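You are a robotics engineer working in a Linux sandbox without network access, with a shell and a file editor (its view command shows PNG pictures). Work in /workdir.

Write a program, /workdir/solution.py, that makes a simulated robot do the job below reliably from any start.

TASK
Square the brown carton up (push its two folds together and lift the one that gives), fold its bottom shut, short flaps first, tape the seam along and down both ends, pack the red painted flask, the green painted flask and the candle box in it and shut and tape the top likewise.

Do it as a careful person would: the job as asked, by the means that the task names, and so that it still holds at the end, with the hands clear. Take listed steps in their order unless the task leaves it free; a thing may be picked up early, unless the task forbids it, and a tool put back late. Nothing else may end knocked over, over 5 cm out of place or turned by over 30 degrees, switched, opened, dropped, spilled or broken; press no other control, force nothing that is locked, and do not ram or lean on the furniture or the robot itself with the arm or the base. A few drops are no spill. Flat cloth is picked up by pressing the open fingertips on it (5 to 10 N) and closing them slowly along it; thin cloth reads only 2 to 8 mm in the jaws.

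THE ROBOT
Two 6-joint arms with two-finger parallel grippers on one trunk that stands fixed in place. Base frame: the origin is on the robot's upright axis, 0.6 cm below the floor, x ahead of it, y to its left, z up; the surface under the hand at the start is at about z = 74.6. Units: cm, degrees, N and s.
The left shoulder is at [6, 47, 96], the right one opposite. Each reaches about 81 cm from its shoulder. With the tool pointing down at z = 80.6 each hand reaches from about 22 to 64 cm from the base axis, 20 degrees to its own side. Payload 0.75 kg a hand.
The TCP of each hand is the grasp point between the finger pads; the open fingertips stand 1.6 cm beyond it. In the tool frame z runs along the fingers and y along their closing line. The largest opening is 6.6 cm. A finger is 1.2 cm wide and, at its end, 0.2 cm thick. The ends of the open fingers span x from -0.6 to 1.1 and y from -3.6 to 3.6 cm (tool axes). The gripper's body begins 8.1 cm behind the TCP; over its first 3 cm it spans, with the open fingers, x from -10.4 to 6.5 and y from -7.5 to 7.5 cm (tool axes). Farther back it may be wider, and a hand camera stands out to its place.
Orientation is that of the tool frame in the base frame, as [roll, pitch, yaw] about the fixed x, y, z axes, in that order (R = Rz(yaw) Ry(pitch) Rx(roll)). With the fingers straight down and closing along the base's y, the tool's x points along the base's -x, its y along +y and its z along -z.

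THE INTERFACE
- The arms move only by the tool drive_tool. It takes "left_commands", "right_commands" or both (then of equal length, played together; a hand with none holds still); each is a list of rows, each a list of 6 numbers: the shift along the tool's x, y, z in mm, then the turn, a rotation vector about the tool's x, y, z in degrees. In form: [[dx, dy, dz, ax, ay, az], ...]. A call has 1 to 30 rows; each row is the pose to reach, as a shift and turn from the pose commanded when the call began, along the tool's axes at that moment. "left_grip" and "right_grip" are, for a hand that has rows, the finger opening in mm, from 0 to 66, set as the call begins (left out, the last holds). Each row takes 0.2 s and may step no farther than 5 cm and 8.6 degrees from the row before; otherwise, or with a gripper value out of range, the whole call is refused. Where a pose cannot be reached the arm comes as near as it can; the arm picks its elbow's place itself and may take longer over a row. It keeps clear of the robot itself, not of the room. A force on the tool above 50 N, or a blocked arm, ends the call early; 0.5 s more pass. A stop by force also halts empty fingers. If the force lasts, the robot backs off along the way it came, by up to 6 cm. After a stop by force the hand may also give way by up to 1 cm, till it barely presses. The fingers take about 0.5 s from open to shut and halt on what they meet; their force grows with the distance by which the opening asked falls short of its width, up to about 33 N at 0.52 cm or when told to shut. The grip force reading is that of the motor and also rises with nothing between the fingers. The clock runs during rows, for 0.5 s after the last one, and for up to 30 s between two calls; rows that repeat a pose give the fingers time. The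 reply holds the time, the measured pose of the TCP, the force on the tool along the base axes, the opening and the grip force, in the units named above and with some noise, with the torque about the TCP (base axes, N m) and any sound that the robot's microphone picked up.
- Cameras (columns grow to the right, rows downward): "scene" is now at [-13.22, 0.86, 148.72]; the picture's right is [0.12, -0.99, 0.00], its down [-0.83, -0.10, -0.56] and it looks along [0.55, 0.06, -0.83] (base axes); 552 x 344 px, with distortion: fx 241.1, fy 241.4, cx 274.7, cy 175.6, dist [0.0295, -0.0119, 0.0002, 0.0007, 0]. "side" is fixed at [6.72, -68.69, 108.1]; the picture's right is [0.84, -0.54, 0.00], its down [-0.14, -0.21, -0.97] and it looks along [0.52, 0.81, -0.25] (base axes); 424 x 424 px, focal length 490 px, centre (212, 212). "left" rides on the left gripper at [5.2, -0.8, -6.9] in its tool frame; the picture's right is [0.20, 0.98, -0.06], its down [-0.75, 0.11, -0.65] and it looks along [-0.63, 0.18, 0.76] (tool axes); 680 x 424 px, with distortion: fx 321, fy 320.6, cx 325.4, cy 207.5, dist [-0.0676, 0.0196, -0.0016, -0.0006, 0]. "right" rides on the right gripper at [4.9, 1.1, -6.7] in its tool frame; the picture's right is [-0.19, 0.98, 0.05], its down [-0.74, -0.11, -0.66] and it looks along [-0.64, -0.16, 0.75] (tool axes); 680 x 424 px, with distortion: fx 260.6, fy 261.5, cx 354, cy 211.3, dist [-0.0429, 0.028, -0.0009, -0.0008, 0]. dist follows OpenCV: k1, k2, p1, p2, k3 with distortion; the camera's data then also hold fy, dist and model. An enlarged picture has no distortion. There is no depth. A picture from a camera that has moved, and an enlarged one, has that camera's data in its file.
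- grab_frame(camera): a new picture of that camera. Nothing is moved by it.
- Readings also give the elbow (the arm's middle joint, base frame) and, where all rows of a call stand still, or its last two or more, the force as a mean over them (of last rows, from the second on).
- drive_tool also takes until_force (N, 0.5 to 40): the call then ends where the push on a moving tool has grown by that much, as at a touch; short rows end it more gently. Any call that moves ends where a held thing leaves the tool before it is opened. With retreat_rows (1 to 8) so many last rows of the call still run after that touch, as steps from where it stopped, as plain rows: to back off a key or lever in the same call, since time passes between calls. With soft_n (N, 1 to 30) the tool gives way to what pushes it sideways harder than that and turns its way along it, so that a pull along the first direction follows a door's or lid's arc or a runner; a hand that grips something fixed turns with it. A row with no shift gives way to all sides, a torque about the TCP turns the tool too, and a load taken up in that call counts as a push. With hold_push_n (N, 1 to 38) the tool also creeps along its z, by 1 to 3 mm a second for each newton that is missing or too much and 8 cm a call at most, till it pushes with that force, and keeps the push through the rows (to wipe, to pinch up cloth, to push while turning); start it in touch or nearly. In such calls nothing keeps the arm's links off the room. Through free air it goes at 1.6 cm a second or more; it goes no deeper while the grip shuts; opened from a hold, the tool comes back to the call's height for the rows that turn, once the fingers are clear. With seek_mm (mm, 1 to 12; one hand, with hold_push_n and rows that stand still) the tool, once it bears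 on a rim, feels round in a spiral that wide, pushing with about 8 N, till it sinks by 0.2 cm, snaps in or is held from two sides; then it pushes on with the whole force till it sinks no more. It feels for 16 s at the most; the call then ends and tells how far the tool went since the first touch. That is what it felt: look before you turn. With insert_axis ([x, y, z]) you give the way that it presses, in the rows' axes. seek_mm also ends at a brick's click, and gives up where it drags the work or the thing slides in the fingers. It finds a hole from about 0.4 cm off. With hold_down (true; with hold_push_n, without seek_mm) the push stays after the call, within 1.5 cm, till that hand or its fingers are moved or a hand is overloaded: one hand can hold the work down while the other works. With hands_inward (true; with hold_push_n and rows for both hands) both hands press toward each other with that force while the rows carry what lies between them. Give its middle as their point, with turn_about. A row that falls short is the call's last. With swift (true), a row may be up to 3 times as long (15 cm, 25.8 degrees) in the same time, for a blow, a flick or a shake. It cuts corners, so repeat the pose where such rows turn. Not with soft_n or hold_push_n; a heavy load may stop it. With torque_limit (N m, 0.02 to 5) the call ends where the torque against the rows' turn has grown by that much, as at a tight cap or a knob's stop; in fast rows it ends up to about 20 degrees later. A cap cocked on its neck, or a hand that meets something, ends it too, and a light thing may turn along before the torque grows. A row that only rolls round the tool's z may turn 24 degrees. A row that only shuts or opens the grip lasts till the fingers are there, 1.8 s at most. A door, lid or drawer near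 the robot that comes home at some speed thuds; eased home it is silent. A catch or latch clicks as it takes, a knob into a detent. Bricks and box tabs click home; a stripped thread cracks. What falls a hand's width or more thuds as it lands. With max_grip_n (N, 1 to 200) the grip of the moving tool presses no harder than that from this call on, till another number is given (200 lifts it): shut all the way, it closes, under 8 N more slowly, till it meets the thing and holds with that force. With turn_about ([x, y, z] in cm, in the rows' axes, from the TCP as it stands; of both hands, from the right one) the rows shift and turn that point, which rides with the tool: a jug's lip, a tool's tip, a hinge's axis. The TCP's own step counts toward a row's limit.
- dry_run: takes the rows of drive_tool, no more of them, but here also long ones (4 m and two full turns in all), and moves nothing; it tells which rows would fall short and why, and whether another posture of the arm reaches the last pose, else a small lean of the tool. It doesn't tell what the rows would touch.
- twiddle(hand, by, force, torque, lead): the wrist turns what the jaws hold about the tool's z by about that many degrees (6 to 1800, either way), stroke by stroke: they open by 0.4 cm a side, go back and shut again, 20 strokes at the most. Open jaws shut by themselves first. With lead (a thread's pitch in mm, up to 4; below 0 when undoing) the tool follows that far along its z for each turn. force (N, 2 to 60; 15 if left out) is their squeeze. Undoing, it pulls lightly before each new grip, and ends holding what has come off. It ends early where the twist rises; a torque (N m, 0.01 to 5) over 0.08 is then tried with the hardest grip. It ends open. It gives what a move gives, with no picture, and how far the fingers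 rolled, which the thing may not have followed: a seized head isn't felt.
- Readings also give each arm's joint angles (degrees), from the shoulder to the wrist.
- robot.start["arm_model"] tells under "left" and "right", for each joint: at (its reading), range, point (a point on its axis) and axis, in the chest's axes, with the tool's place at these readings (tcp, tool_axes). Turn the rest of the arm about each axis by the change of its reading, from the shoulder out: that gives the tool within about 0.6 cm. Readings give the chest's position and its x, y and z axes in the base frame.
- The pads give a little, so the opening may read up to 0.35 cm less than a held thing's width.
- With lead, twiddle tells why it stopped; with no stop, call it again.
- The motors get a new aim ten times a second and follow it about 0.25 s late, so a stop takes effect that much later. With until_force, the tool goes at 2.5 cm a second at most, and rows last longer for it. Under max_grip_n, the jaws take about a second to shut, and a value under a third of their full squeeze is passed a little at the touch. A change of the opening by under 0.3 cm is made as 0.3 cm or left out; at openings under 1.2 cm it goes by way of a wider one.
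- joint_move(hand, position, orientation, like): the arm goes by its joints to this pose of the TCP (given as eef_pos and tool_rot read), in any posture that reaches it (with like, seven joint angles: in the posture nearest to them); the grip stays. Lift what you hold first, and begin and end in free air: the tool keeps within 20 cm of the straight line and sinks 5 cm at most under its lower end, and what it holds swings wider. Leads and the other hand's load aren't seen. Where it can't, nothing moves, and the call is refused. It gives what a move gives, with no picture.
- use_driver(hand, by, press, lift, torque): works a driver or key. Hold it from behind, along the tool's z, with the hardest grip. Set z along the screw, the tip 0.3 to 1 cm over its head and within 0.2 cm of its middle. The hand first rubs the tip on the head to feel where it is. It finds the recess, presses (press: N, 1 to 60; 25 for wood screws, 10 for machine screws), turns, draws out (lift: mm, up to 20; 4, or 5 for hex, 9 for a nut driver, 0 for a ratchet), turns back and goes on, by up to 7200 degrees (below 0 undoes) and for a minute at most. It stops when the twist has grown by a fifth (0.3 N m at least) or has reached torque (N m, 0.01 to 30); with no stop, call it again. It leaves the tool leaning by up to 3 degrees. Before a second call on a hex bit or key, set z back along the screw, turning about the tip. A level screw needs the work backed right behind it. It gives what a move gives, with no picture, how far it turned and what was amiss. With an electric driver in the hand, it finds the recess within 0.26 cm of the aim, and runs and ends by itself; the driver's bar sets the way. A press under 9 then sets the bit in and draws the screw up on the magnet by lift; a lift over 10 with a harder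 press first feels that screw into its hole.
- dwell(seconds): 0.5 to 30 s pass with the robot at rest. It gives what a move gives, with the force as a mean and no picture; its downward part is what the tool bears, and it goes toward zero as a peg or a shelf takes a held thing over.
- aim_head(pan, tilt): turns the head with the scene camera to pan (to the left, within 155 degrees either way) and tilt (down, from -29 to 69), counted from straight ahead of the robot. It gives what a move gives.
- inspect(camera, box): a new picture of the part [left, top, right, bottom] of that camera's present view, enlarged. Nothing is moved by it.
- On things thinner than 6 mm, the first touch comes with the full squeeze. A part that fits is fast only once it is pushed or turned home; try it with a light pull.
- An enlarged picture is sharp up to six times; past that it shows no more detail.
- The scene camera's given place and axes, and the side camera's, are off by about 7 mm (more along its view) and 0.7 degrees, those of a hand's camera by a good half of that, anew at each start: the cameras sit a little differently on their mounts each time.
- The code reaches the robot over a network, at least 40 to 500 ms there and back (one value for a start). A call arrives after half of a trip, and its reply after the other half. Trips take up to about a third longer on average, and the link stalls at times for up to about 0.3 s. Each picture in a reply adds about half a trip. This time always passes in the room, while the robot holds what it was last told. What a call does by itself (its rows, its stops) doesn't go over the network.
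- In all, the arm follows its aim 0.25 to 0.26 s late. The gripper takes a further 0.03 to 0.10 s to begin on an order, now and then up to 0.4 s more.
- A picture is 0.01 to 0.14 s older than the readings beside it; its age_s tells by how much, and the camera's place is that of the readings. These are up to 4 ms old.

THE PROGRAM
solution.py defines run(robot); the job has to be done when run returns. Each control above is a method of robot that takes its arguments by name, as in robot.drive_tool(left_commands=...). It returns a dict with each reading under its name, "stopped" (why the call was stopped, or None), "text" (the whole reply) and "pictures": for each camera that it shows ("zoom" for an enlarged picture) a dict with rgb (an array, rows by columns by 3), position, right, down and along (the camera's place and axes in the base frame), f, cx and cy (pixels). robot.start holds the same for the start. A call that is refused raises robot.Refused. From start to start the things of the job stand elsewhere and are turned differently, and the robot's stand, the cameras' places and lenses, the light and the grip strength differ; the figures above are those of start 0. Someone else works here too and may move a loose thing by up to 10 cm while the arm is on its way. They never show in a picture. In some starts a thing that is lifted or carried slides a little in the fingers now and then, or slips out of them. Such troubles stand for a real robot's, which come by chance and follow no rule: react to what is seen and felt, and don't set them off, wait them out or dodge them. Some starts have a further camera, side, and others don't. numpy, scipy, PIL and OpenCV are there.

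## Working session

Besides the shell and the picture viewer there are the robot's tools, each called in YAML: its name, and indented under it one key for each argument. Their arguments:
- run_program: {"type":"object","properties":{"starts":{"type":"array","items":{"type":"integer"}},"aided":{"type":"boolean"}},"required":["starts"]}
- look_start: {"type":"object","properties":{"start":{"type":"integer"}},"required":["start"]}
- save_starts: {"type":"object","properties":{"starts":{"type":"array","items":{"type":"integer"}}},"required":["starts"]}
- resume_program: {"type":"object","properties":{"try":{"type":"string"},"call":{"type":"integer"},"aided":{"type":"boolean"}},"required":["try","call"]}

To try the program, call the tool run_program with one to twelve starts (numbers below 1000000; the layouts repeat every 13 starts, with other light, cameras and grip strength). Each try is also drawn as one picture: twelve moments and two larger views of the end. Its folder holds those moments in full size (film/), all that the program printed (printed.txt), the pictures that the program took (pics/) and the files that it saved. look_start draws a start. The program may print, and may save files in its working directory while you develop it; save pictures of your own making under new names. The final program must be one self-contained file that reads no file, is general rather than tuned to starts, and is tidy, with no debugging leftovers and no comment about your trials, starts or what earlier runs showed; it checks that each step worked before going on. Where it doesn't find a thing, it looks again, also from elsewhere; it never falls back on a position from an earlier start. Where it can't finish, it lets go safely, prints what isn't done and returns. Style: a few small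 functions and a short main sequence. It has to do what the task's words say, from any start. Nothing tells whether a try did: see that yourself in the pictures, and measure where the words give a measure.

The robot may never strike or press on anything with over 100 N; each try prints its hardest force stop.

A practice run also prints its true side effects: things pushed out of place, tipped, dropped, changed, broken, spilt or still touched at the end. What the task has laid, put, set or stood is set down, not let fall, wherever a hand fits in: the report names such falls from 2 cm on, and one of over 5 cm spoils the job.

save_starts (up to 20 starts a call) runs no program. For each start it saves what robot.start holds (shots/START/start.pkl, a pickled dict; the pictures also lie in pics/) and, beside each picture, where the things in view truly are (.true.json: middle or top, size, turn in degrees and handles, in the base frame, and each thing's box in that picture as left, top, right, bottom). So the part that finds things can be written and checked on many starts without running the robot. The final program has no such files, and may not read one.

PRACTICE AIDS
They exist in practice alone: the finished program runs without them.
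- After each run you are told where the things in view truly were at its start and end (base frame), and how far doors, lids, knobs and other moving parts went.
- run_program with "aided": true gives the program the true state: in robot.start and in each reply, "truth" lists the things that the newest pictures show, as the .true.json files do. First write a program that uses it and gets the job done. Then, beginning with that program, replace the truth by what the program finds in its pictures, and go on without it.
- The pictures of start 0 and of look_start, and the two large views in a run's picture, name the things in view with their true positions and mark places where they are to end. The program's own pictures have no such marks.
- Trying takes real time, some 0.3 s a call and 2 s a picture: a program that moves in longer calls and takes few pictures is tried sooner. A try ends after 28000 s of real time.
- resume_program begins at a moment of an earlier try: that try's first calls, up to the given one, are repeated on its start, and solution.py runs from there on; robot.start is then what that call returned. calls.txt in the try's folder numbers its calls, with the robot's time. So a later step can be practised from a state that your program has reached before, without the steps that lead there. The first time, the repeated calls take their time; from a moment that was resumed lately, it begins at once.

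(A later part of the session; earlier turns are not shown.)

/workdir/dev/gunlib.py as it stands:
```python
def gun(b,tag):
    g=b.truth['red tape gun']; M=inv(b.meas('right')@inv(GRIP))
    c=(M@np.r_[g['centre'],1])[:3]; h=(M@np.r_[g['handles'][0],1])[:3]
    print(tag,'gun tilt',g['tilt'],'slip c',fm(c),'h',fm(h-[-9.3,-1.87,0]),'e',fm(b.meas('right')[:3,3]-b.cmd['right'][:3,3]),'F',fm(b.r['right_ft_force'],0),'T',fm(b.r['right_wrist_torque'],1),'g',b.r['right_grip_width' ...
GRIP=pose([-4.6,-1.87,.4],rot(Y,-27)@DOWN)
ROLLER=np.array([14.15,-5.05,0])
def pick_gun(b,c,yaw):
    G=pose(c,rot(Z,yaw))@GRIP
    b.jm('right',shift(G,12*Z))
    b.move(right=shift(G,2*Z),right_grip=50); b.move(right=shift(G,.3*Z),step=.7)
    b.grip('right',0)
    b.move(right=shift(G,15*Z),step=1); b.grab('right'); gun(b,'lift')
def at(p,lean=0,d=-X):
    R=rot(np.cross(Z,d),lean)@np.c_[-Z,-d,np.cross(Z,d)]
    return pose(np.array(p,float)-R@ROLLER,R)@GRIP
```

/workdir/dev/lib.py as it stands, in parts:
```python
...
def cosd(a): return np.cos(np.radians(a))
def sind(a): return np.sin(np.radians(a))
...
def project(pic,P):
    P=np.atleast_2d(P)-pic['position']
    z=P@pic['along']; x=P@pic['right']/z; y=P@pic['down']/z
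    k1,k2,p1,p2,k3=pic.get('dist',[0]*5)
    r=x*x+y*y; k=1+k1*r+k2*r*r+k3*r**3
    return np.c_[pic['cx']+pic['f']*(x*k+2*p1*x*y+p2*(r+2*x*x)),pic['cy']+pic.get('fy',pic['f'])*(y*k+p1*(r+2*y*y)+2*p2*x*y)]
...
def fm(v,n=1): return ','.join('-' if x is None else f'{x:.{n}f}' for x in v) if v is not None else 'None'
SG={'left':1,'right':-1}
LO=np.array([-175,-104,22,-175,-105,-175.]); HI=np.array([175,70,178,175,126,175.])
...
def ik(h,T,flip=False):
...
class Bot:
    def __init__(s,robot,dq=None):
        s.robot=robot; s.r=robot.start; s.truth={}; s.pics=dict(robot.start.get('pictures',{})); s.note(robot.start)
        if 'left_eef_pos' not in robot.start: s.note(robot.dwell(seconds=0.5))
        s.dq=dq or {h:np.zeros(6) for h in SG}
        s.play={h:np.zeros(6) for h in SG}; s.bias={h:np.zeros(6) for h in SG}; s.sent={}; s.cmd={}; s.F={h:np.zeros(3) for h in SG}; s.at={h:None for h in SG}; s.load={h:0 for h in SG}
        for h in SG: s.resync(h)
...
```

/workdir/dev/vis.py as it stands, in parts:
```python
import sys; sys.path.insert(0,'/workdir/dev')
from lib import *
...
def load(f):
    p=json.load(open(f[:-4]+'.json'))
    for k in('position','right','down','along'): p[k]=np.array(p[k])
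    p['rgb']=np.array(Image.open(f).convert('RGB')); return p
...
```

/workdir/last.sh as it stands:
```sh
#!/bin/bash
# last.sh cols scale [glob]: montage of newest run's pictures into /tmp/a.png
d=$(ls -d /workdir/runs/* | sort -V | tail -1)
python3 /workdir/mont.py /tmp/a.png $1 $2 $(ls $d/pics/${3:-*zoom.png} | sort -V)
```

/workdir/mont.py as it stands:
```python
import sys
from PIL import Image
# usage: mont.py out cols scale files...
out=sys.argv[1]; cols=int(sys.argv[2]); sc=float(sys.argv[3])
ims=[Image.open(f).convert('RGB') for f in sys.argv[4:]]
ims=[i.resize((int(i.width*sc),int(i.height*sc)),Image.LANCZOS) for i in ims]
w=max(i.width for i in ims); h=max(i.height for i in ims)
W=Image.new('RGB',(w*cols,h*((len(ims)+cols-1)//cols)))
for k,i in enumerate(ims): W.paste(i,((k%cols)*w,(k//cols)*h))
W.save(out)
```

resume_program:
  try: "033_start2"
  call: 184
  aided: true

```text
start 2: the program ran to its end; ended at 287 s after 25 calls; force stops 0; side effects: tape gun is still touched; picture: runs/038_start2/film.png
truly, at the start (base frame, cm): brown carton middle [45.2, -2.1, 75.1], turned -90.0 degrees; red painted flask middle [49.3, 22.9, 77.1], turned 73.0 degrees; brown carton inside top [41.2, -2.1, 82.8], turned -90.0 degrees; green painted flask middle [41.1, 27.8, 77.1], turned -84.0 degrees; candle box middle [57.5, 23.0, 77.0], turned -122.0 degrees; order tray middle [49.0, 24.3, 75.8], turned -99.0 degrees; brown carton back bottom flap middle [36.7, -17.1, 76.0], turned to 0.0 degrees (shut 90.0, open 0.0); brown carton front bottom flap middle [36.8, -2.1, 75.1], turned to 0.0 degrees (shut 90.0, open 0.0); brown carton left bottom flap middle [37.2, 0.4, 75.8], turned to 0.0 degrees (shut 90.0, open 0.0); brown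 carton right bottom flap middle [37.1, -19.6, 75.4], turned to -0.0 degrees (shut 90.0, open 0.0); brown carton back wall middle [45.1, -17.1, 76.0], turned to 178.0 degrees (shut 90.0, open 0.0); brown carton left wall middle [45.2, 0.4, 75.8], turned to 2.0 degrees (shut 90.0, open 0.0); brown carton back top flap middle [53.5, -17.2, 76.0], turned to 0.0 degrees (shut 90.0, open 0.0); brown carton left top flap middle [53.2, 0.3, 75.8], turned to 0.0 degrees (shut 90.0, open 0.0); brown carton front top flap middle [53.6, -2.2, 75.1], turned to 0.0 degrees (shut 90.0, open 0.0); checked cloth middle [71.2, 49.9, 77.0], its own corners [[78.0, 49.3, 78.0], [76.5, 41.9, 75.1], [77.1, 43.8, 77.8], [67.5, 60.9, 75.0]], 22% lying open
truly, at the end (base frame, cm): brown carton middle [33.7, -27.4, 87.1], turned -87.0 degrees; red painted flask middle [49.3, 22.9, 77.1], turned 73.0 degrees; brown carton inside top [41.3, -27.0, 91.0], turned -87.0 degrees; green painted flask middle [41.1, 27.8, 77.1], turned -84.0 degrees; candle box middle [57.5, 23.0, 77.0], turned -122.0 degrees; red tape gun middle [40.8, -6.3, 107.4], turned -88.0 degrees; order tray middle [49.0, 24.3, 75.8], turned -99.0 degrees; brown carton left bottom flap middle [40.9, -20.8, 91.3], turned to 90.0 degrees (shut 90.0, open 0.0); brown carton left wall middle [40.8, -17.0, 87.1], turned to 88.3 degrees (shut 90.0, open 0.0); brown carton front bottom flap middle [37.5, -27.2, 91.6], turned to 90.3 degrees (shut 90.0, open 0.0); brown carton back bottom flap middle [45.2, -27.2, 91.6], turned to 90.3 degrees (shut 90.0, open 0.0); brown carton left top flap middle [40.8, -17.0, 79.1], turned to 0.0 degrees (shut 90.0, open 0.0); brown carton back wall middle [49.0, -27.0, 87.1], turned to 91.7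 degrees (shut 90.0, open 0.0); brown carton right bottom flap middle [41.8, -33.6, 91.3], turned to 90.0 degrees (shut 90.0, open 0.0); brown carton front top flap middle [33.7, -27.4, 78.7], turned to 0.1 degrees (shut 90.0, open 0.0); brown carton back top flap middle [49.0, -27.0, 78.7], turned to 1.4 degrees (shut 90.0, open 0.0)
truly, parts that move: brown carton back bottom flap turns from 90 (shut) to 0 (open) degrees: 0 at the start, 0 to 90.3 on the way, 90.3 at the end; brown carton front bottom flap turns from 90 (shut) to 0 (open) degrees: 0 at the start, 0 to 90.3 on the way, 90.3 at the end; brown carton left bottom flap turns from 90 (shut) to 0 (open) degrees: 0 at the start, 0 to 90 on the way, 90 at the end; brown carton right bottom flap turns from 90 (shut) to 0 (open) degrees: -0 at the start, -0 to 90 on the way, 90 at the end; brown carton back wall turns from 90 (shut) to 0 (open) degrees: 178 at the start, 91.7 to 178 on the way, 91.7 at the end; brown carton left wall turns from 90 (shut) to 0 (open) degrees: 2 at the start, 2 to 88.3 on the way, 88.3 at the end; brown carton back top flap turns from 90 (shut) to 0 (open) degrees: 0 at the start, 0 to 2 on the way, 1.4 at the end; brown carton left top flap turns from 90 (shut) to 0 (open) degrees: 0 at the start, 0 to 0 on the way, 0 at the end
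free C 33.7,-5.7,87.1 -89.0 90 W 88,92,88 bot 90,90,90,90 top 0,0,-,-
moved C 33.7,-25.3,87.1 -88.0 90 W 88,92,88 bot 90,90,90,90 top 0,-,0,-
  TXT heard: rip, rip, rip
end C 33.7,-25.1,87.2 -88.0 90 W 88,92,88 bot 90,90,90,90 top 0,-,0,-
end roller -9.8,-6.2,0.4,1.0 -2,-8,-1
 gun tilt 89 slip c 0.4,-0.1,0.0 h 0.2,0.1,-0.1 e 0.3,0.3,0.3 F -2,-8,-1 T 0.0,-0.1,0.2 g 2.2
over C 33.7,-25.4,87.1 -88.0 90 W 88,92,88 bot 90,90,90,90 top 0,-,0,2
over roller -12.7,-4.7,0.5,1.0 0,0,-1
 gun tilt 90 slip c 0.2,-0.1,0.1 h 0.1,0.1,-0.2 e 0.2,0.3,0.6 F 0,0,-1 T 0.3,0.2,-0.2 g 2.2
touch C 33.7,-25.4,87.1 -88.0 90 W 88,92,88 bot 90,90,90,90 top 0,-,0,2
touch roller -11.6,-4.2,0.3,1.0 4,15,-3
down C 33.7,-27.4,87.1 -87.0 90 W 88,92,88 bot 90,90,90,90 top 0,-,0,1
down roller -9.5,-0.1,0.3,1.0 5,13,-6
off C 33.7,-27.4,87.1 -87.0 90 W 88,92,88 bot 90,90,90,90 top 0,-,0,1
off roller -12.9,-7.1,0.2,1.0 2,4,-8
```

```bash
cd /workdir; ./last.sh 3 .8 '*[mt].png'
```

```text
(no output)
```

View /tmp/a.png

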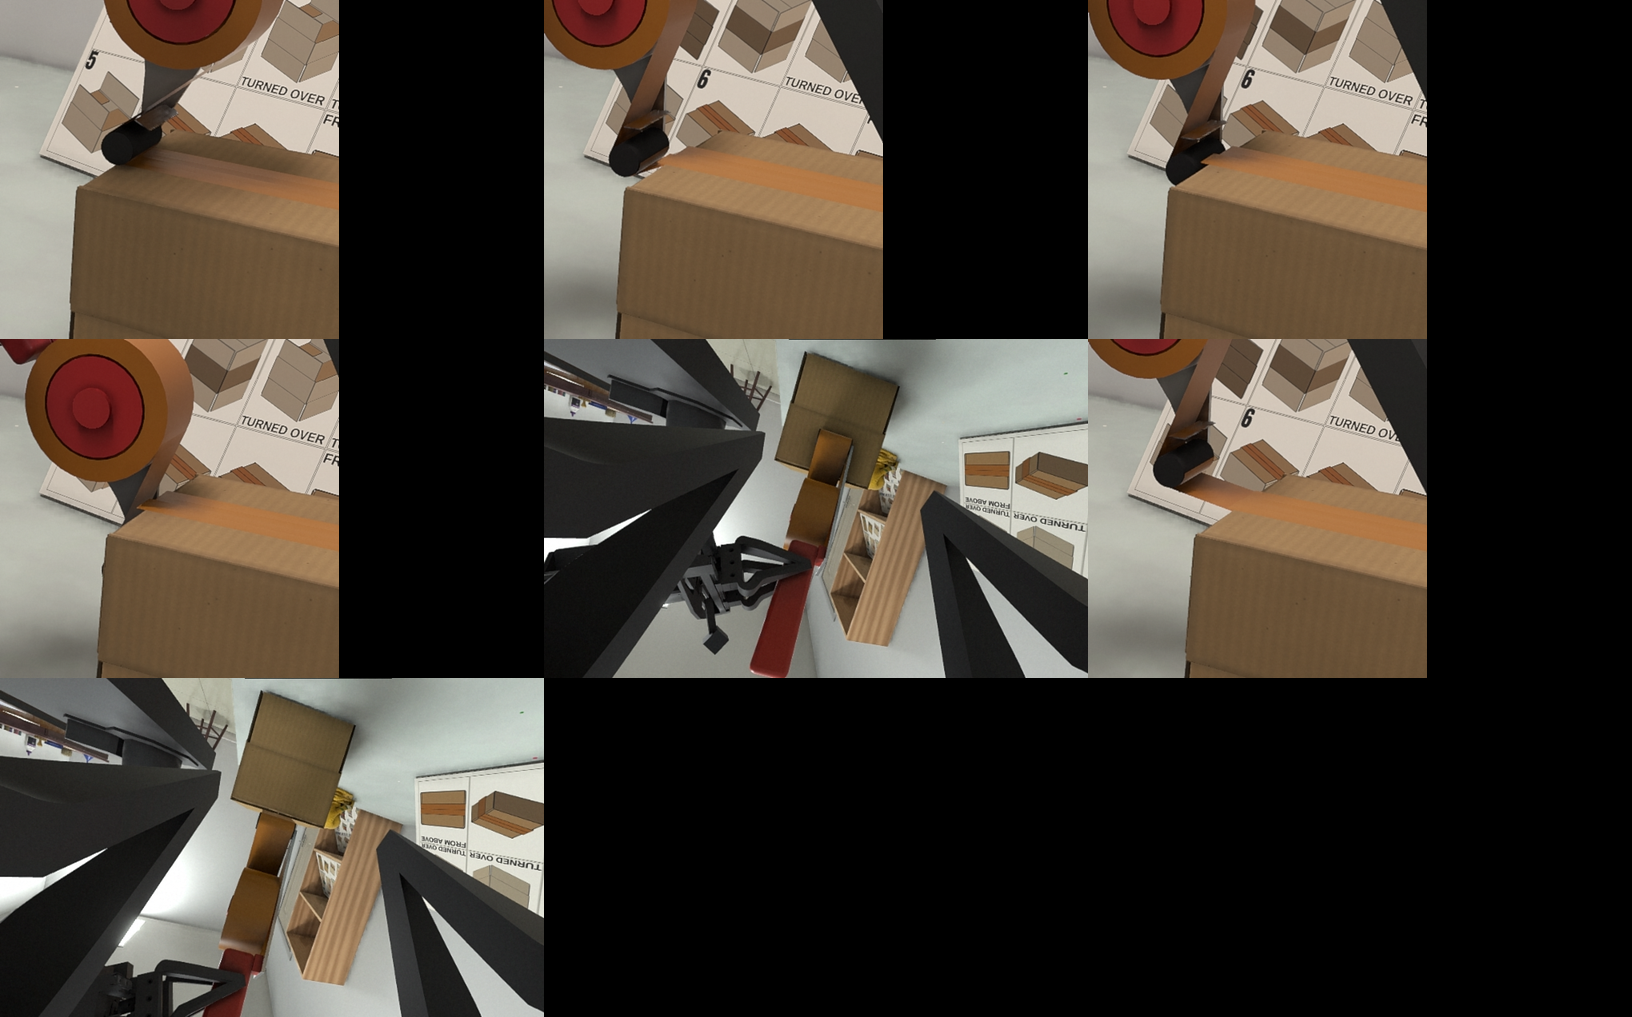

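```bash
cd /workdir
cat dev/vis.py; cat show_truth.py; ls shots/0 shots/0/pics
cat > /tmp/top.py <<'EOF'
import sys,pickle,json,glob
sys.path.insert(0,'/workdir/dev')
from lib import *
ims=[]
for s in range(13):
    r=pickle.load(open(f'/workdir/shots/{s}/start.pkl','rb')); pic=r['pictures']['scene']
    tr=json.load(open(glob.glob(f'/workdir/shots/{s}/pics/*scene.true.json')[0])); tr=tr if isinstance(tr,list) else tr['things']
    z=[t for t in tr if t['name']=='brown carton'][0]['centre'][2]-.2
    xs,ys=np.meshgrid(np.arange(90,10,-1/3),np.arange(55,-70,-1/3),indexing='ij')
    uv=project(pic,np.c_[xs.ravel(),ys.ravel(),np.full(xs.size,z)]).reshape(*xs.shape,2).astype(np.float32)
    im=cv2.remap(pic['rgb'][...,::-1].copy(),uv[...,0],uv[...,1],cv2.INTER_CUBIC)
    for x in range(20,90,10): cv2.line(im,(0,(90-x)*3),(im.shape[1],(90-x)*3),(255,0,0) if x==40 else (200,200,100),1)
    for y in range(-60,60,20): cv2.line(im,((55-y)*3,0),((55-y)*3,300),(255,0,0) if y==0 else (200,200,100),1)
    cv2.putText(im,str(s),(4,20),0,.7,(0,0,255),2); ims.append(im)
while len(ims)%4: ims.append(ims[0]*0)
cv2.imwrite('/tmp/a.png',np.vstack([np.hstack(ims[i:i+4]) for i in range(0,16,4)]))
EOF
python3 /tmp/top.py
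```

```text
import sys; sys.path.insert(0,'/workdir/dev')
from lib import *
import pickle,glob
from PIL import Image
def load(f):
    p=json.load(open(f[:-4]+'.json'))
    for k in('position','right','down','along'): p[k]=np.array(p[k])
    p['rgb']=np.array(Image.open(f).convert('RGB')); return p
def rect(pic,o,a,b,wa,wb,ppc):
    i,j=np.meshgrid(np.arange(int(wa*ppc)),np.arange(int(wb*ppc)))
    P=o+(i.reshape(-1,1)/ppc)*a+(j.reshape(-1,1)/ppc)*b
    uv=project(pic,P).reshape(*i.shape,2).astype(np.float32)
    return cv2.remap(pic['rgb'],uv[...,0]-.5,uv[...,1]-.5,cv2.INTER_CUBIC)
def grid(im,ppc,a0,b0,sa=1,sb=1,every=2):
    im=im.copy()
    for k in range(0,int(im.shape[1]/ppc)+1):
        for m in range(0,int(im.shape[0]/ppc)+1):
            cv2.circle(im,(int(k*ppc),int(m*ppc)),1,(0,0,255),-1)
        if k%every==0: cv2.putText(im,str(a0+sa*k),(int(k*ppc)-5,12),0,.4,(0,0,255))
    for m in range(0,int(im.shape[0]/ppc)+1,every): cv2.putText(im,str(b0+sb*m),(0,int(m*ppc)+4),0,.4,(0,0,255))
    return im
def save(im,f='/tmp/a.png'): Image.fromarray(im).save(f)
def tile(ims,cols):
    h=max(i.shape[0] for i in ims); w=max(i.shape[1] for i in ims)
    W=np.zeros((h*((len(ims)+cols-1)//cols),w*cols,3),np.uint8)
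    for k,i in enumerate(ims): W[(k//cols)*h:(k//cols)*h+i.shape[0],(k%cols)*w:(k%cols)*w+i.shape[1]]=i
    return W
import json,sys,glob
for s in sys.argv[1:]:
    d={}
    for f in glob.glob(f'shots/{s}/pics/*.true.json'):
        for t in json.load(open(f))['things']:
            t.pop('box',None); d[t['name']]=t
    print('==',s)
    for n in sorted(d):
        if 'flap' in n and len(sys.argv)>2: continue
        print(' ',d[n])
shots/0:
pics
start.pkl

shots/0/pics:
000_left.json
000_left.png
000_left.true.json
000_right.json
000_right.png
000_right.true.json
000_scene.json
000_scene.png
000_scene.true.json
000_side.json
000_side.png
000_side.true.json
```

View /tmp/a.png

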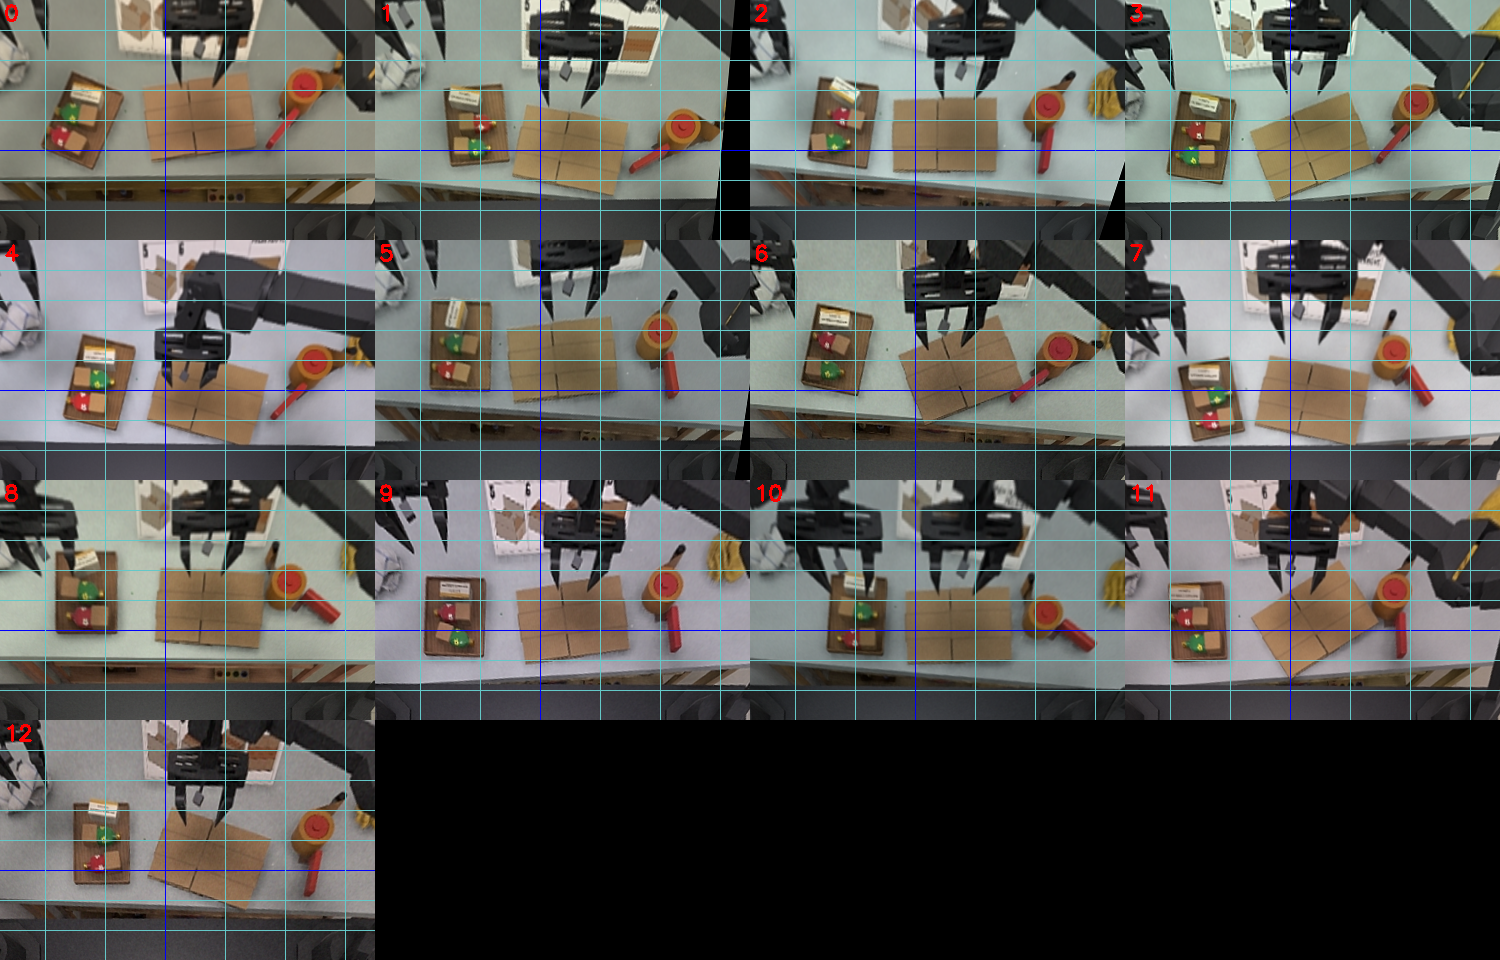

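```bash
cd /workdir; cat > /tmp/feas.py <<'EOF'
import sys
sys.path.insert(0,'/workdir/dev')
exec(open('/workdir/dev/lib.py').read()+open('/workdir/dev/box.py').read()+open('/workdir/dev/gunlib.py').read())
def dist(h,T): return np.linalg.norm(T[:3,3]-20*T[:3,2]-[6,47*SG[h],96])
for cx in(38,42):
  for phi in(120,135,150,165,180):
    out=[]
    for cy in(-4,-8,-12,-16):
        d=np.array([cosd(phi),sind(phi),0]); L=[]
        for top in(92,83):
            c=np.array([cx,cy,top])
            L+=[at(c-13*d-4.5*Z,-8,d),at(c-12*d+2.3*Z,-8,d),at(c+1.2*Z,0,d),at(c+10*d+1.2*Z,15,d),at(c+12.5*d+1.5*Z,45,d),at(c+13*d-4.5*Z,45,d)]
        Q=np.array([ik('right',T) for T in L]); D=[dist('right',T) for T in L]
        out.append(f'y{cy}: D {min(D):.0f}-{max(D):.1f} q5 {Q[:,4].min():.0f}-{Q[:,4].max():.0f} m {min((Q-LO).min(),(HI-Q).min()):.0f}')
    print(cx,phi,' | '.join(out))
EOF
python3 /tmp/feas.py; ls runs/038_start2/film
```

```text
38 120 y-4: D 32-62.9 q5 1-85 m -9 | y-8: D 31-59.1 q5 6-81 m 7 | y-12: D 29-55.3 q5 12-78 m 26 | y-16: D 28-51.6 q5 15-76 m 33
38 135 y-4: D 38-54.9 q5 7-67 m 19 | y-8: D 36-51.2 q5 3-65 m 6 | y-12: D 33-47.5 q5 3-64 m 2 | y-16: D 31-43.9 q5 8-64 m 22
38 150 y-4: D 39-50.1 q5 13-51 m 31 | y-8: D 36-48.8 q5 16-52 m 30 | y-12: D 33-47.9 q5 14-53 m 25 | y-16: D 29-47.2 q5 11-57 m 16
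38 165 y-4: D 34-56.1 q5 3-62 m 21 | y-8: D 30-54.8 q5 6-64 m 34 | y-12: D 26-53.7 q5 10-67 m 37 | y-16: D 22-52.9 q5 15-71 m 29
38 180 y-4: D 25-62.2 q5 14-83 m -9 | y-8: D 21-60.7 q5 13-86 m -9 | y-12: D 17-59.4 q5 12-84 m 12 | y-16: D 14-58.4 q5 12-86 m 6
42 120 y-4: D 36-63.1 q5 3-82 m -9 | y-8: D 34-59.3 q5 9-78 m 13 | y-12: D 33-55.6 q5 15-74 m 25 | y-16: D 32-51.9 q5 10-71 m 30
42 135 y-4: D 41-54.9 q5 3-63 m 3 | y-8: D 38-51.2 q5 2-61 m 1 | y-12: D 36-47.5 q5 6-59 m 18 | y-16: D 34-44.8 q5 12-59 m 34
42 150 y-4: D 41-53.3 q5 13-48 m 20 | y-8: D 37-52.1 q5 11-51 m 16 | y-12: D 34-51.2 q5 8-55 m 7 | y-16: D 31-50.6 q5 5-59 m -3
42 165 y-4: D 34-59.4 q5 8-68 m 12 | y-8: D 30-58.2 q5 12-69 m 22 | y-12: D 26-57.2 q5 16-71 m 28 | y-16: D 22-56.4 q5 21-74 m 29
42 180 y-4: D 26-65.5 q5 6-83 m -9 | y-8: D 22-64.1 q5 4-86 m -9 | y-12: D 18-62.9 q5 1-89 m -9 | y-16: D 15-61.9 q5 7-93 m -9
00_248s.png
01_248s.png
02_249s.png
03_266s.png
04_266s.png
05_272s.png
06_272s.png
07_278s.png
08_280s.png
09_283s.png
10_287s.png
11_287s.png
```

View /workdir/runs/038_start2/film.png

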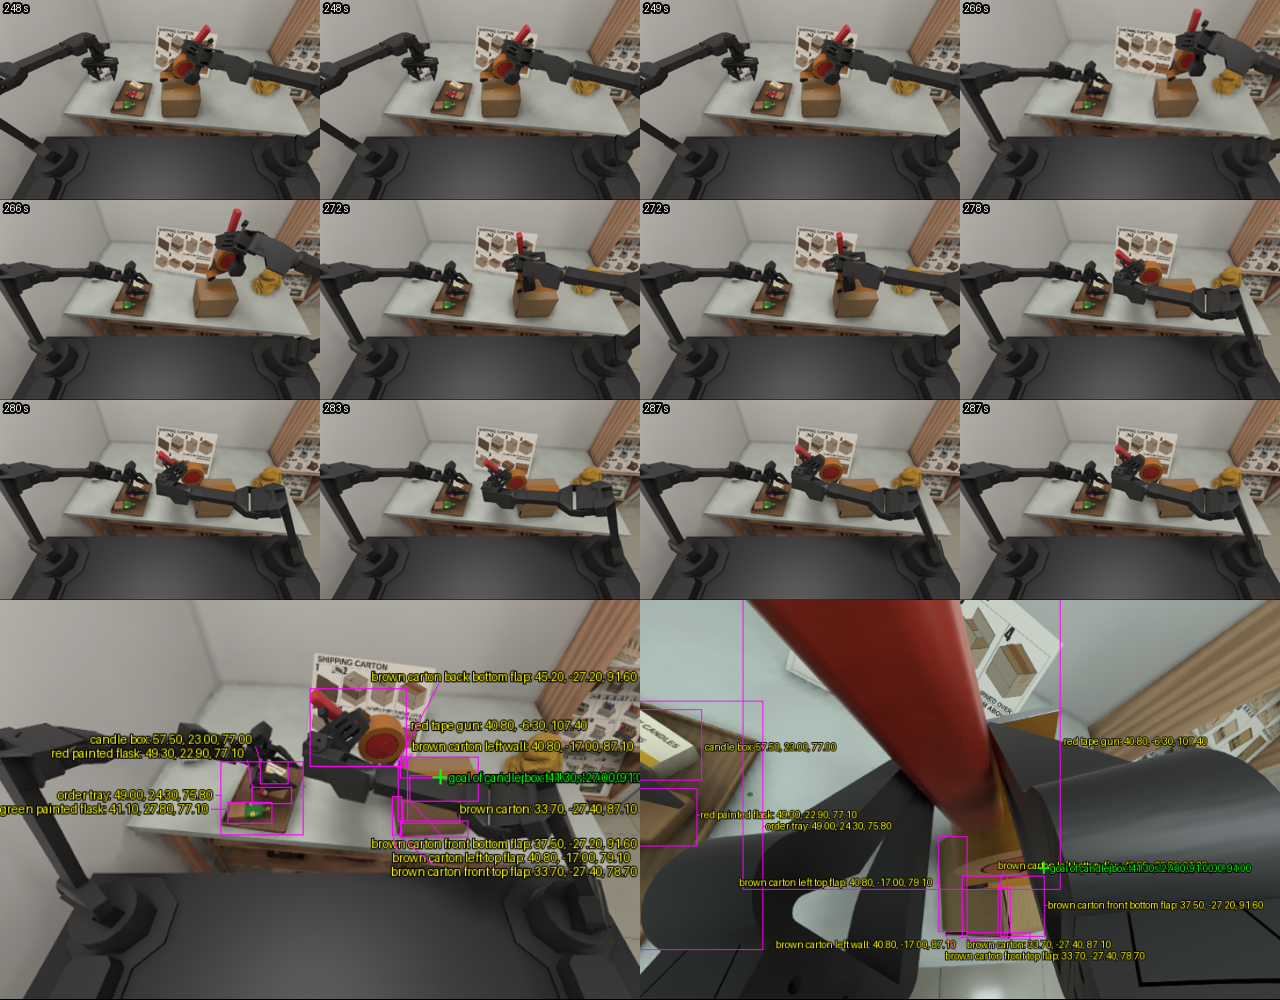

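```bash
cd /workdir; cat > /tmp/feas.py <<'EOF'
import sys
sys.path.insert(0,'/workdir/dev')
exec(open('/workdir/dev/lib.py').read()+open('/workdir/dev/box.py').read()+open('/workdir/dev/gunlib.py').read())
def dist(h,T): return np.linalg.norm(T[:3,3]-20*T[:3,2]-[6,47*SG[h],96])
W=np.array([(-13,3,3),(-13,-4.5,3),(-12,2.3,3),(0,1.2,3),(10,1.2,10),(12.5,1.5,25),(12.5,1,45),(13,-4.5,45),(14,5,45)])
W=np.vstack([np.linspace(a,b,8) for a,b in zip(W,W[1:])])
for cx in(36,39,42,44):
  for phi in(160,170,180):
    out=[]
    for cy in(-2,-6,-10,-14):
        d=np.array([cosd(phi),sind(phi),0]); L=[]
        for top in(92,83):
            c=np.array([cx,cy,top]); L+=[at(c+s*d+z*Z,a,d) for s,z,a in W]
        Q=np.array([ik('right',T) for T in L]); D=[dist('right',T) for T in L]
        out.append(f'y{cy}: D {min(D):.0f}-{max(D):.1f} q5 {Q[:,4].min():2.0f} q4 {Q[:,3].min():4.0f},{Q[:,3].max():4.0f} m {min((Q-LO).min(),(HI-Q).min()):2.0f}')
    print(cx,phi,' | '.join(out))
EOF
python3 /tmp/feas.py
```

```text
36 160 y-2: D 38-51.6 q5  0 q4 -108,  85 m -5 | y-6: D 35-50.0 q5  2 q4 -166, 112 m -4 | y-10: D 31-48.6 q5  3 q4 -161, 127 m -3 | y-14: D 27-47.5 q5  3 q4 -157, 126 m -4
36 170 y-2: D 33-55.1 q5  3 q4 -162, 138 m -0 | y-6: D 29-53.4 q5  4 q4 -156, 162 m -5 | y-10: D 25-52.0 q5  5 q4 -149, 174 m -1 | y-14: D 21-50.9 q5  4 q4 -178, 129 m -3
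36 180 y-2: D 27-58.7 q5  8 q4 -170, 169 m  0 | y-6: D 23-57.0 q5  8 q4 -164, 179 m -4 | y-10: D 19-55.5 q5  9 q4 -173, 163 m -4 | y-14: D 15-54.3 q5  9 q4 -165, 168 m -1
39 160 y-2: D 39-53.8 q5  1 q4 -112,  80 m -3 | y-6: D 35-52.3 q5  2 q4 -128, 151 m -1 | y-10: D 31-50.9 q5  3 q4 -139, 167 m  0 | y-14: D 27-49.9 q5  3 q4 -142, 167 m  0
39 170 y-2: D 33-57.4 q5  4 q4 -150, 173 m -5 | y-6: D 29-55.8 q5  6 q4 -177, 147 m -2 | y-10: D 25-54.4 q5  6 q4 -172, 155 m -0 | y-14: D 21-53.4 q5  6 q4 -167, 155 m -3
39 180 y-2: D 27-61.0 q5  5 q4 -169, 178 m -9 | y-6: D 23-59.4 q5  5 q4 -177, 168 m -2 | y-10: D 19-57.9 q5  5 q4 -174, 172 m  1 | y-14: D 16-56.8 q5  6 q4 -171, 173 m -2
42 160 y-2: D 39-56.1 q5  1 q4 -117,  76 m -1 | y-6: D 35-54.6 q5  2 q4 -148, 127 m -2 | y-10: D 31-53.4 q5  4 q4 -160, 148 m -3 | y-14: D 27-52.4 q5  5 q4 -165, 150 m -2
42 170 y-2: D 33-59.7 q5  4 q4 -168, 155 m  2 | y-6: D 29-58.2 q5  7 q4 -166, 167 m -3 | y-10: D 25-56.9 q5  8 q4 -166, 173 m  2 | y-14: D 21-55.9 q5  9 q4 -166, 175 m  0
42 180 y-2: D 28-63.4 q5  1 q4 -178, 170 m -9 | y-6: D 24-61.8 q5  1 q4 -176, 173 m -9 | y-10: D 20-60.4 q5  2 q4 -176, 175 m -3 | y-14: D 16-59.3 q5  2 q4 -180, 179 m -5
44 160 y-2: D 39-57.7 q5  1 q4 -120,  74 m -1 | y-6: D 35-56.2 q5  2 q4 -147, 136 m -2 | y-10: D 31-55.0 q5  4 q4 -160, 155 m -2 | y-14: D 27-54.1 q5  5 q4 -167, 156 m -1
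44 170 y-2: D 33-61.3 q5  5 q4 -169, 159 m -9 | y-6: D 29-59.8 q5  8 q4 -169, 171 m  1 | y-10: D 25-58.6 q5  7 q4 -169, 174 m  1 | y-14: D 21-57.6 q5  6 q4 -170, 174 m  1
44 180 y-2: D 28-65.0 q5  1 q4 -173, 180 m -9 | y-6: D 24-63.4 q5  3 q4 -179, 172 m -9 | y-10: D 21-62.1 q5  1 q4 -180, 179 m -9 | y-14: D 17-61.0 q5  5 q4   21, 170 m -9
```

```bash
cd /workdir; cat > /tmp/feas.py <<'EOF'
import sys
sys.path.insert(0,'/workdir/dev')
exec(open('/workdir/dev/lib.py').read()+open('/workdir/dev/box.py').read()+open('/workdir/dev/gunlib.py').read())
def dist(h,T): return np.linalg.norm(T[:3,3]-20*T[:3,2]-[6,47*SG[h],96])
def prof(a0,a1,a2):
    W=np.array([(-13,3,a0),(-13,-4.5,a0),(-12,2.3,a0),(-9,1.2,a1),(0,1.2,a1),(10,1.2,a2),(12.5,1.5,a2),(12.5,1,45),(13,-4.5,45),(20,-3,45)])
    return np.vstack([np.linspace(a,b,6) for a,b in zip(W,W[1:])])
PR={k:prof(*k) for k in[(0,0,0),(0,10,20),(0,45,45),(-25,-25,-25),(0,-25,-25),(0,0,45),(-25,0,0),(-25,-25,45)]}
for cx in(36,42):
  for phi in(120,135,150,160,170,180):
    out=[]
    for cy in(0,-6,-12):
        d=np.array([cosd(phi),sind(phi),0]); o=f'y{cy}:'
        for top in(91,83.5):
            best=[]
            for k,W in PR.items():
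                c=np.array([cx,cy,top]); L=[at(c+s*d+z*Z,a,d) for s,z,a in W]; D=max(dist('right',T) for T in L)
                for fl in(0,1):
                    Q=np.array([ik('right',T,fl) for T in L])
                    m=min((Q-LO).min(),(HI-Q).min(),abs(Q[:,4]).min(),(60-D)*10)
                    if abs(np.diff(Q,axis=0)).max()>180: m=-99
                    best.append((round(m),fl,k))
            m,fl,k=max(best); o+=f' {m:3d}{"NF"[fl]}{fm(k,0):11s}'
        out.append(o)
    print(cx,phi,'|'.join(out))
EOF
python3 /tmp/feas.py
```

```text
36 120 y0: -99F0,-25,-25   -99F0,-25,-25  |y-6: -59F0,45,45     -48F0,45,45    |y-12: -99F0,45,45     -99F0,45,45    
36 135 y0: -99F0,45,45     -99F0,45,45    |y-6: -99F0,45,45     -99F0,45,45    |y-12: -99F0,45,45     -99F0,45,45    
36 150 y0: -99F0,45,45     -99F0,45,45    |y-6: -99F0,45,45     -99F0,45,45    |y-12: -99F0,45,45     -99F0,45,45    
36 160 y0: -99F0,45,45     -99F0,45,45    |y-6: -99F0,45,45       4F0,-25,-25  |y-12: -99F0,45,45     -99F0,45,45    
36 170 y0: -99F0,45,45     -99F0,45,45    |y-6: -99F0,45,45     -99F0,45,45    |y-12: -99F0,45,45     -99F0,45,45    
36 180 y0: -99F0,45,45     -99F0,45,45    |y-6: -99F0,45,45     -99F0,45,45    |y-12: -99F0,45,45     -99F0,45,45    
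42 120 y0: -99F0,-25,-25   -99F0,-25,-25  |y-6: -58F0,45,45     -46F0,45,45    |y-12: -99F0,45,45     -99F0,45,45    
42 135 y0: -99F0,45,45     -99F0,45,45    |y-6: -99F0,45,45     -99F0,45,45    |y-12: -99F0,45,45     -99F0,45,45    
42 150 y0: -99F0,45,45     -99F0,45,45    |y-6: -99F0,45,45     -99F0,45,45    |y-12: -99F0,45,45       4F0,-25,-25  
42 160 y0: -99F0,45,45     -99F0,45,45    |y-6: -99F0,45,45     -99F0,45,45    |y-12: -99F0,45,45     -99F0,45,45    
42 170 y0: -99F0,45,45     -99F0,45,45    |y-6: -99F0,45,45     -99F0,45,45    |y-12: -99F0,45,45     -99F0,45,45    
42 180 y0: -99F0,45,45     -99F0,45,45    |y-6: -99F0,45,45     -99F0,45,45    |y-12: -99F0,45,45     -99F0,45,45    
```

```bash
cd /workdir; cat dev/e7_long.py; echo ----; cat dev/e7_stand.py | head -20; echo ----; cat dev/e2.py; python3 show_truth.py 2 | grep -v flap | cut -c1-220
```

```text
def run(robot):
    b=Bot(robot,DQ2); table=74.9
    C,th=where(b); c=C[:3,3]; u=C[:3,0]; e=C[:3,:3]@[cosd(th),0,sind(th)]; n=C[:3,2]
    def look(tag,pic=1):
        if pic: b.show(tag); b.zoom('side',c+5*Z,20)
        b.grab('scene'); b.state(tag)
    def rad(o,a): return Z*cosd(a)-o*sind(a)
    def nrm(o,a): return o*cosd(a)+Z*sind(a)
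    def on(s,a,r,gap=0): return c+s*e*7.68+4.55*Z+r*rad(s*n,a)+gap*nrm(s*n,a)
    RA=aim(-Z,u); PA=c+3.3*e+4.2*Z
    b.move(right=shift(b.cmd['right'],6*Z),left=shift(b.cmd['left'],6*Z+4*Y))
    b.jm('right',tip(PA+5*Z+u,rot(e,15)@RA)); b.grip('right',66)
    b.move(right=[tip(PA+3*Z,rot(e,8)@RA),tip(PA,rot(e,5)@RA)],step=.7); look('hold',0)
    def B(a,back=0): return pose(on(-1,a,5.8)-(6.5+back)*u,aim(u*sind(60)-rad(-n,a)*cosd(60),-nrm(-n,a)))
    b.jm('left',B(0,8)); b.move(left=B(0,6),left_grip=35); b.move(left=B(0),step=1); b.grip('left',0)
    for A in((15,30),(45,62)):
        b.move(left=[B(a) for a in A],push={'left':[-4*nrm(-n,a)-4*rad(-n,a) for a in A]},step=.7); look(A[-1])
    b.move(right=tip(PA+10*Z+3*u,rot(e,20)@RA)); look('out',0)
    RR=lean(-u,50,rev=True)
    b.jm('right',tip(on(1,0,11,2.5),RR)); b.move(right=tip(on(1,0,6,2),RR),right_grip=0)
    for A in((0,15,30,45),(60,75,90)):
        b.move(right=[tip(on(1,a,6-a/60,.5),RR) for a in A],push={'right':[-min(7,a/3)*nrm(n,a) for a in A]},step=.7); look(A[-1])
    b.move(left=B(40),step=.7); b.grip('left',20); b.move(left=B(40,8)); look('free')
----
def run(robot):
    b=Bot(robot,DQ2); table=74.9
    C,th=where(b); u=C[:3,0]; v=C[:3,1]; c=C[:3,3]
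    dest=np.array([43,-6,table+12.1])
    def look(tag): b.show(tag); b.zoom('side',dest,22); b.state(tag)
    up=shift(C,8*Z)
    L=[pose(up[:3,3]+(dest+2.5*Z-up[:3,3])*k,rot(-u,90*k)@C[:3,:3]) for k in np.linspace(0,1,10)]
    cand=[pose(c+7.68*Z-8.3*v+3*u,aim(v*cosd(a)-u*sind(a),s*Z)) for a in range(0,35,4) for s in(1,-1)]
    M=[margin(b,'right',[T@inv(C)@G for T in [C]+L]) for G in cand]; print(fm(M,0)); G=cand[np.argmax(M)]
    b.jm('right',shift(G,-6*v+12*Z)); b.move(right=shift(G,-6*v),right_grip=40)
    b.move(right=G,step=1.2); b.grip('right',0)
    K=inv(C)@G
    up=shift(C,8*Z); b.move(right=up@K,step=1)
    L=[pose(up[:3,3]+(dest+2.5*Z-up[:3,3])*k,rot(-u,90*k)@C[:3,:3]) for k in np.linspace(0,1,10)]
    b.move(right=[T@K for T in L])
    b.move(right=shift(L[-1],-2.3*Z)@K,step=.7); look('down')
    b.grip('right',25); b.move(right=shift(b.cmd['right'],7*Z-7*Y))
    C,th=where(b); c=C[:3,3]; u=C[:3,0]; e=C[:3,:3]@[cosd(th),0,sind(th)]; n=unit(u-e*(u@e))
    def at(h,a,r=4.5,gap=0):
        o=-SG[h]*n; H=c-SG[h]*u*10.18+4.2*Z
----
import pickle
def run(robot):
    b=Bot(robot,DQ2); LOG=[]
    t=b.truth['brown carton']; c=np.array(t['centre']); c[2]=t['foot_top_z'][0]
    u=rot(Z,t['yaw'])@X; v=np.cross(Z,u)
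    P=lambda a,bb,z: c+a*u+bb*v+z*Z
    b.head(0,52)
    RL=lambda a:aim(u*sind(a)-Z*cosd(a),-v); RR=lambda a:aim(-u*sind(a)-Z*cosd(a),-v)
    def look(tag,pic=True):
        b.show(tag)
        for h in SG: LOG.append((h,ik(h,b.sent[h]),b.q(h),b.r[h+'_ft_force'],b.r[h+'_wrist_torque']))
        if pic: b.zoom('side',P(5,0,8),21); b.state(tag)
    b.jm('left',tip(P(-12,0,15),RL(20))); b.jm('right',tip(P(27.5,0,15),RR(24))); look('a',0)
    b.move(left=tip(P(-11.3,0,3),RL(20)),right=tip(P(27,0,3),RR(24)),left_grip=50,right_grip=50); look('b',0)
    b.move(left=tip(P(-11.3,0,.35),RL(20)),right=tip(P(27,0,.7),RR(24)),step=.5); look('c',0)
    b.move(right=tip(P(22.5,0,.7),RR(24)),step=.5); look('d',0)
    def R(a,ex): return tip(P(9.9+15*cosd(a)+ex+min(a,45)/60,0,.7+15*sind(a)-min(a,45)/40),RR(np.interp(a,[0,20,50],[24,22,0])))
    def L(a): k=np.clip((a-55)/25,0,1); return tip(P(-11.3+k*.3,0,.35+2*k),RL(20+20*k))
    for a,ex in((10,-2.5),(12,-4),(12,-5),(12,-6),(15,-2),(25,-1),(40,-.3),(55,0),(70,0),(85,0),(97,0)):
        b.move(right=R(a,ex),left=L(a),step=.5); look((a,ex))
    b.move(right=shift(R(90,0),4*u),left=shift(L(90),-1*u+3*Z),step=1)
    look('rel')
    pickle.dump(LOG,open('log.pkl','wb'))
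== 2
  {'name': 'brown carton', 'centre': [45.2, -2.1, 75.1], 'size': [20.0, 9.1, 0.4], 'yaw': -90.0, 'tilt': 0, 'foot_top_z': [74.9, 75.3]}
  {'name': 'brown carton back wall', 'centre': [45.1, -17.1, 76.0], 'moves': 'turns', 'axis': [-1.0, 0.01, 0.0], 'pivot': [45.0, -27.1, 75.8], 'now': 178.0, 'shut_open': [90.0, 0.0]}
  {'name': 'brown carton inside', 'top': [41.2, -2.1, 82.8], 'size': [18.8, 13.8], 'yaw': -90.0}
  {'name': 'brown carton left wall', 'centre': [45.2, 0.4, 75.8], 'moves': 'turns', 'axis': [-1.0, 0.01, 0.0], 'pivot': [45.2, -7.1, 75.8], 'now': 2.0, 'shut_open': [90.0, 0.0]}
  {'name': 'candle box', 'centre': [57.5, 23.0, 77.0], 'size': [9.1, 4.6, 3.2], 'yaw': -122.0, 'tilt': 0, 'foot_top_z': [75.5, 78.6]}
  {'name': 'checked cloth', 'centre': [71.2, 49.9, 77.0], 'corners': [[63.5, 56.5, 75.9], [70.6, 42.0, 75.6], [78.2, 43.0, 75.8], [71.8, 60.6, 75.6]], 'top_z': 80.4, 'own_corners': [[78.0, 49.3, 78.0], [76.5, 41.9, 75.1]
  {'name': 'green painted flask', 'centre': [41.1, 27.8, 77.1], 'size': [12.4, 5.7, 3.2], 'yaw': -84.0, 'tilt': 0, 'foot_top_z': [75.5, 78.7]}
  {'name': 'order tray', 'centre': [49.0, 24.3, 75.8], 'size': [20.1, 27.4, 1.8], 'yaw': -99.0, 'tilt': 0, 'foot_top_z': [74.9, 76.7]}
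  {'name': 'red painted flask', 'centre': [49.3, 22.9, 77.1], 'size': [12.4, 5.7, 3.2], 'yaw': 73.0, 'tilt': 0, 'foot_top_z': [75.5, 78.7]}
```

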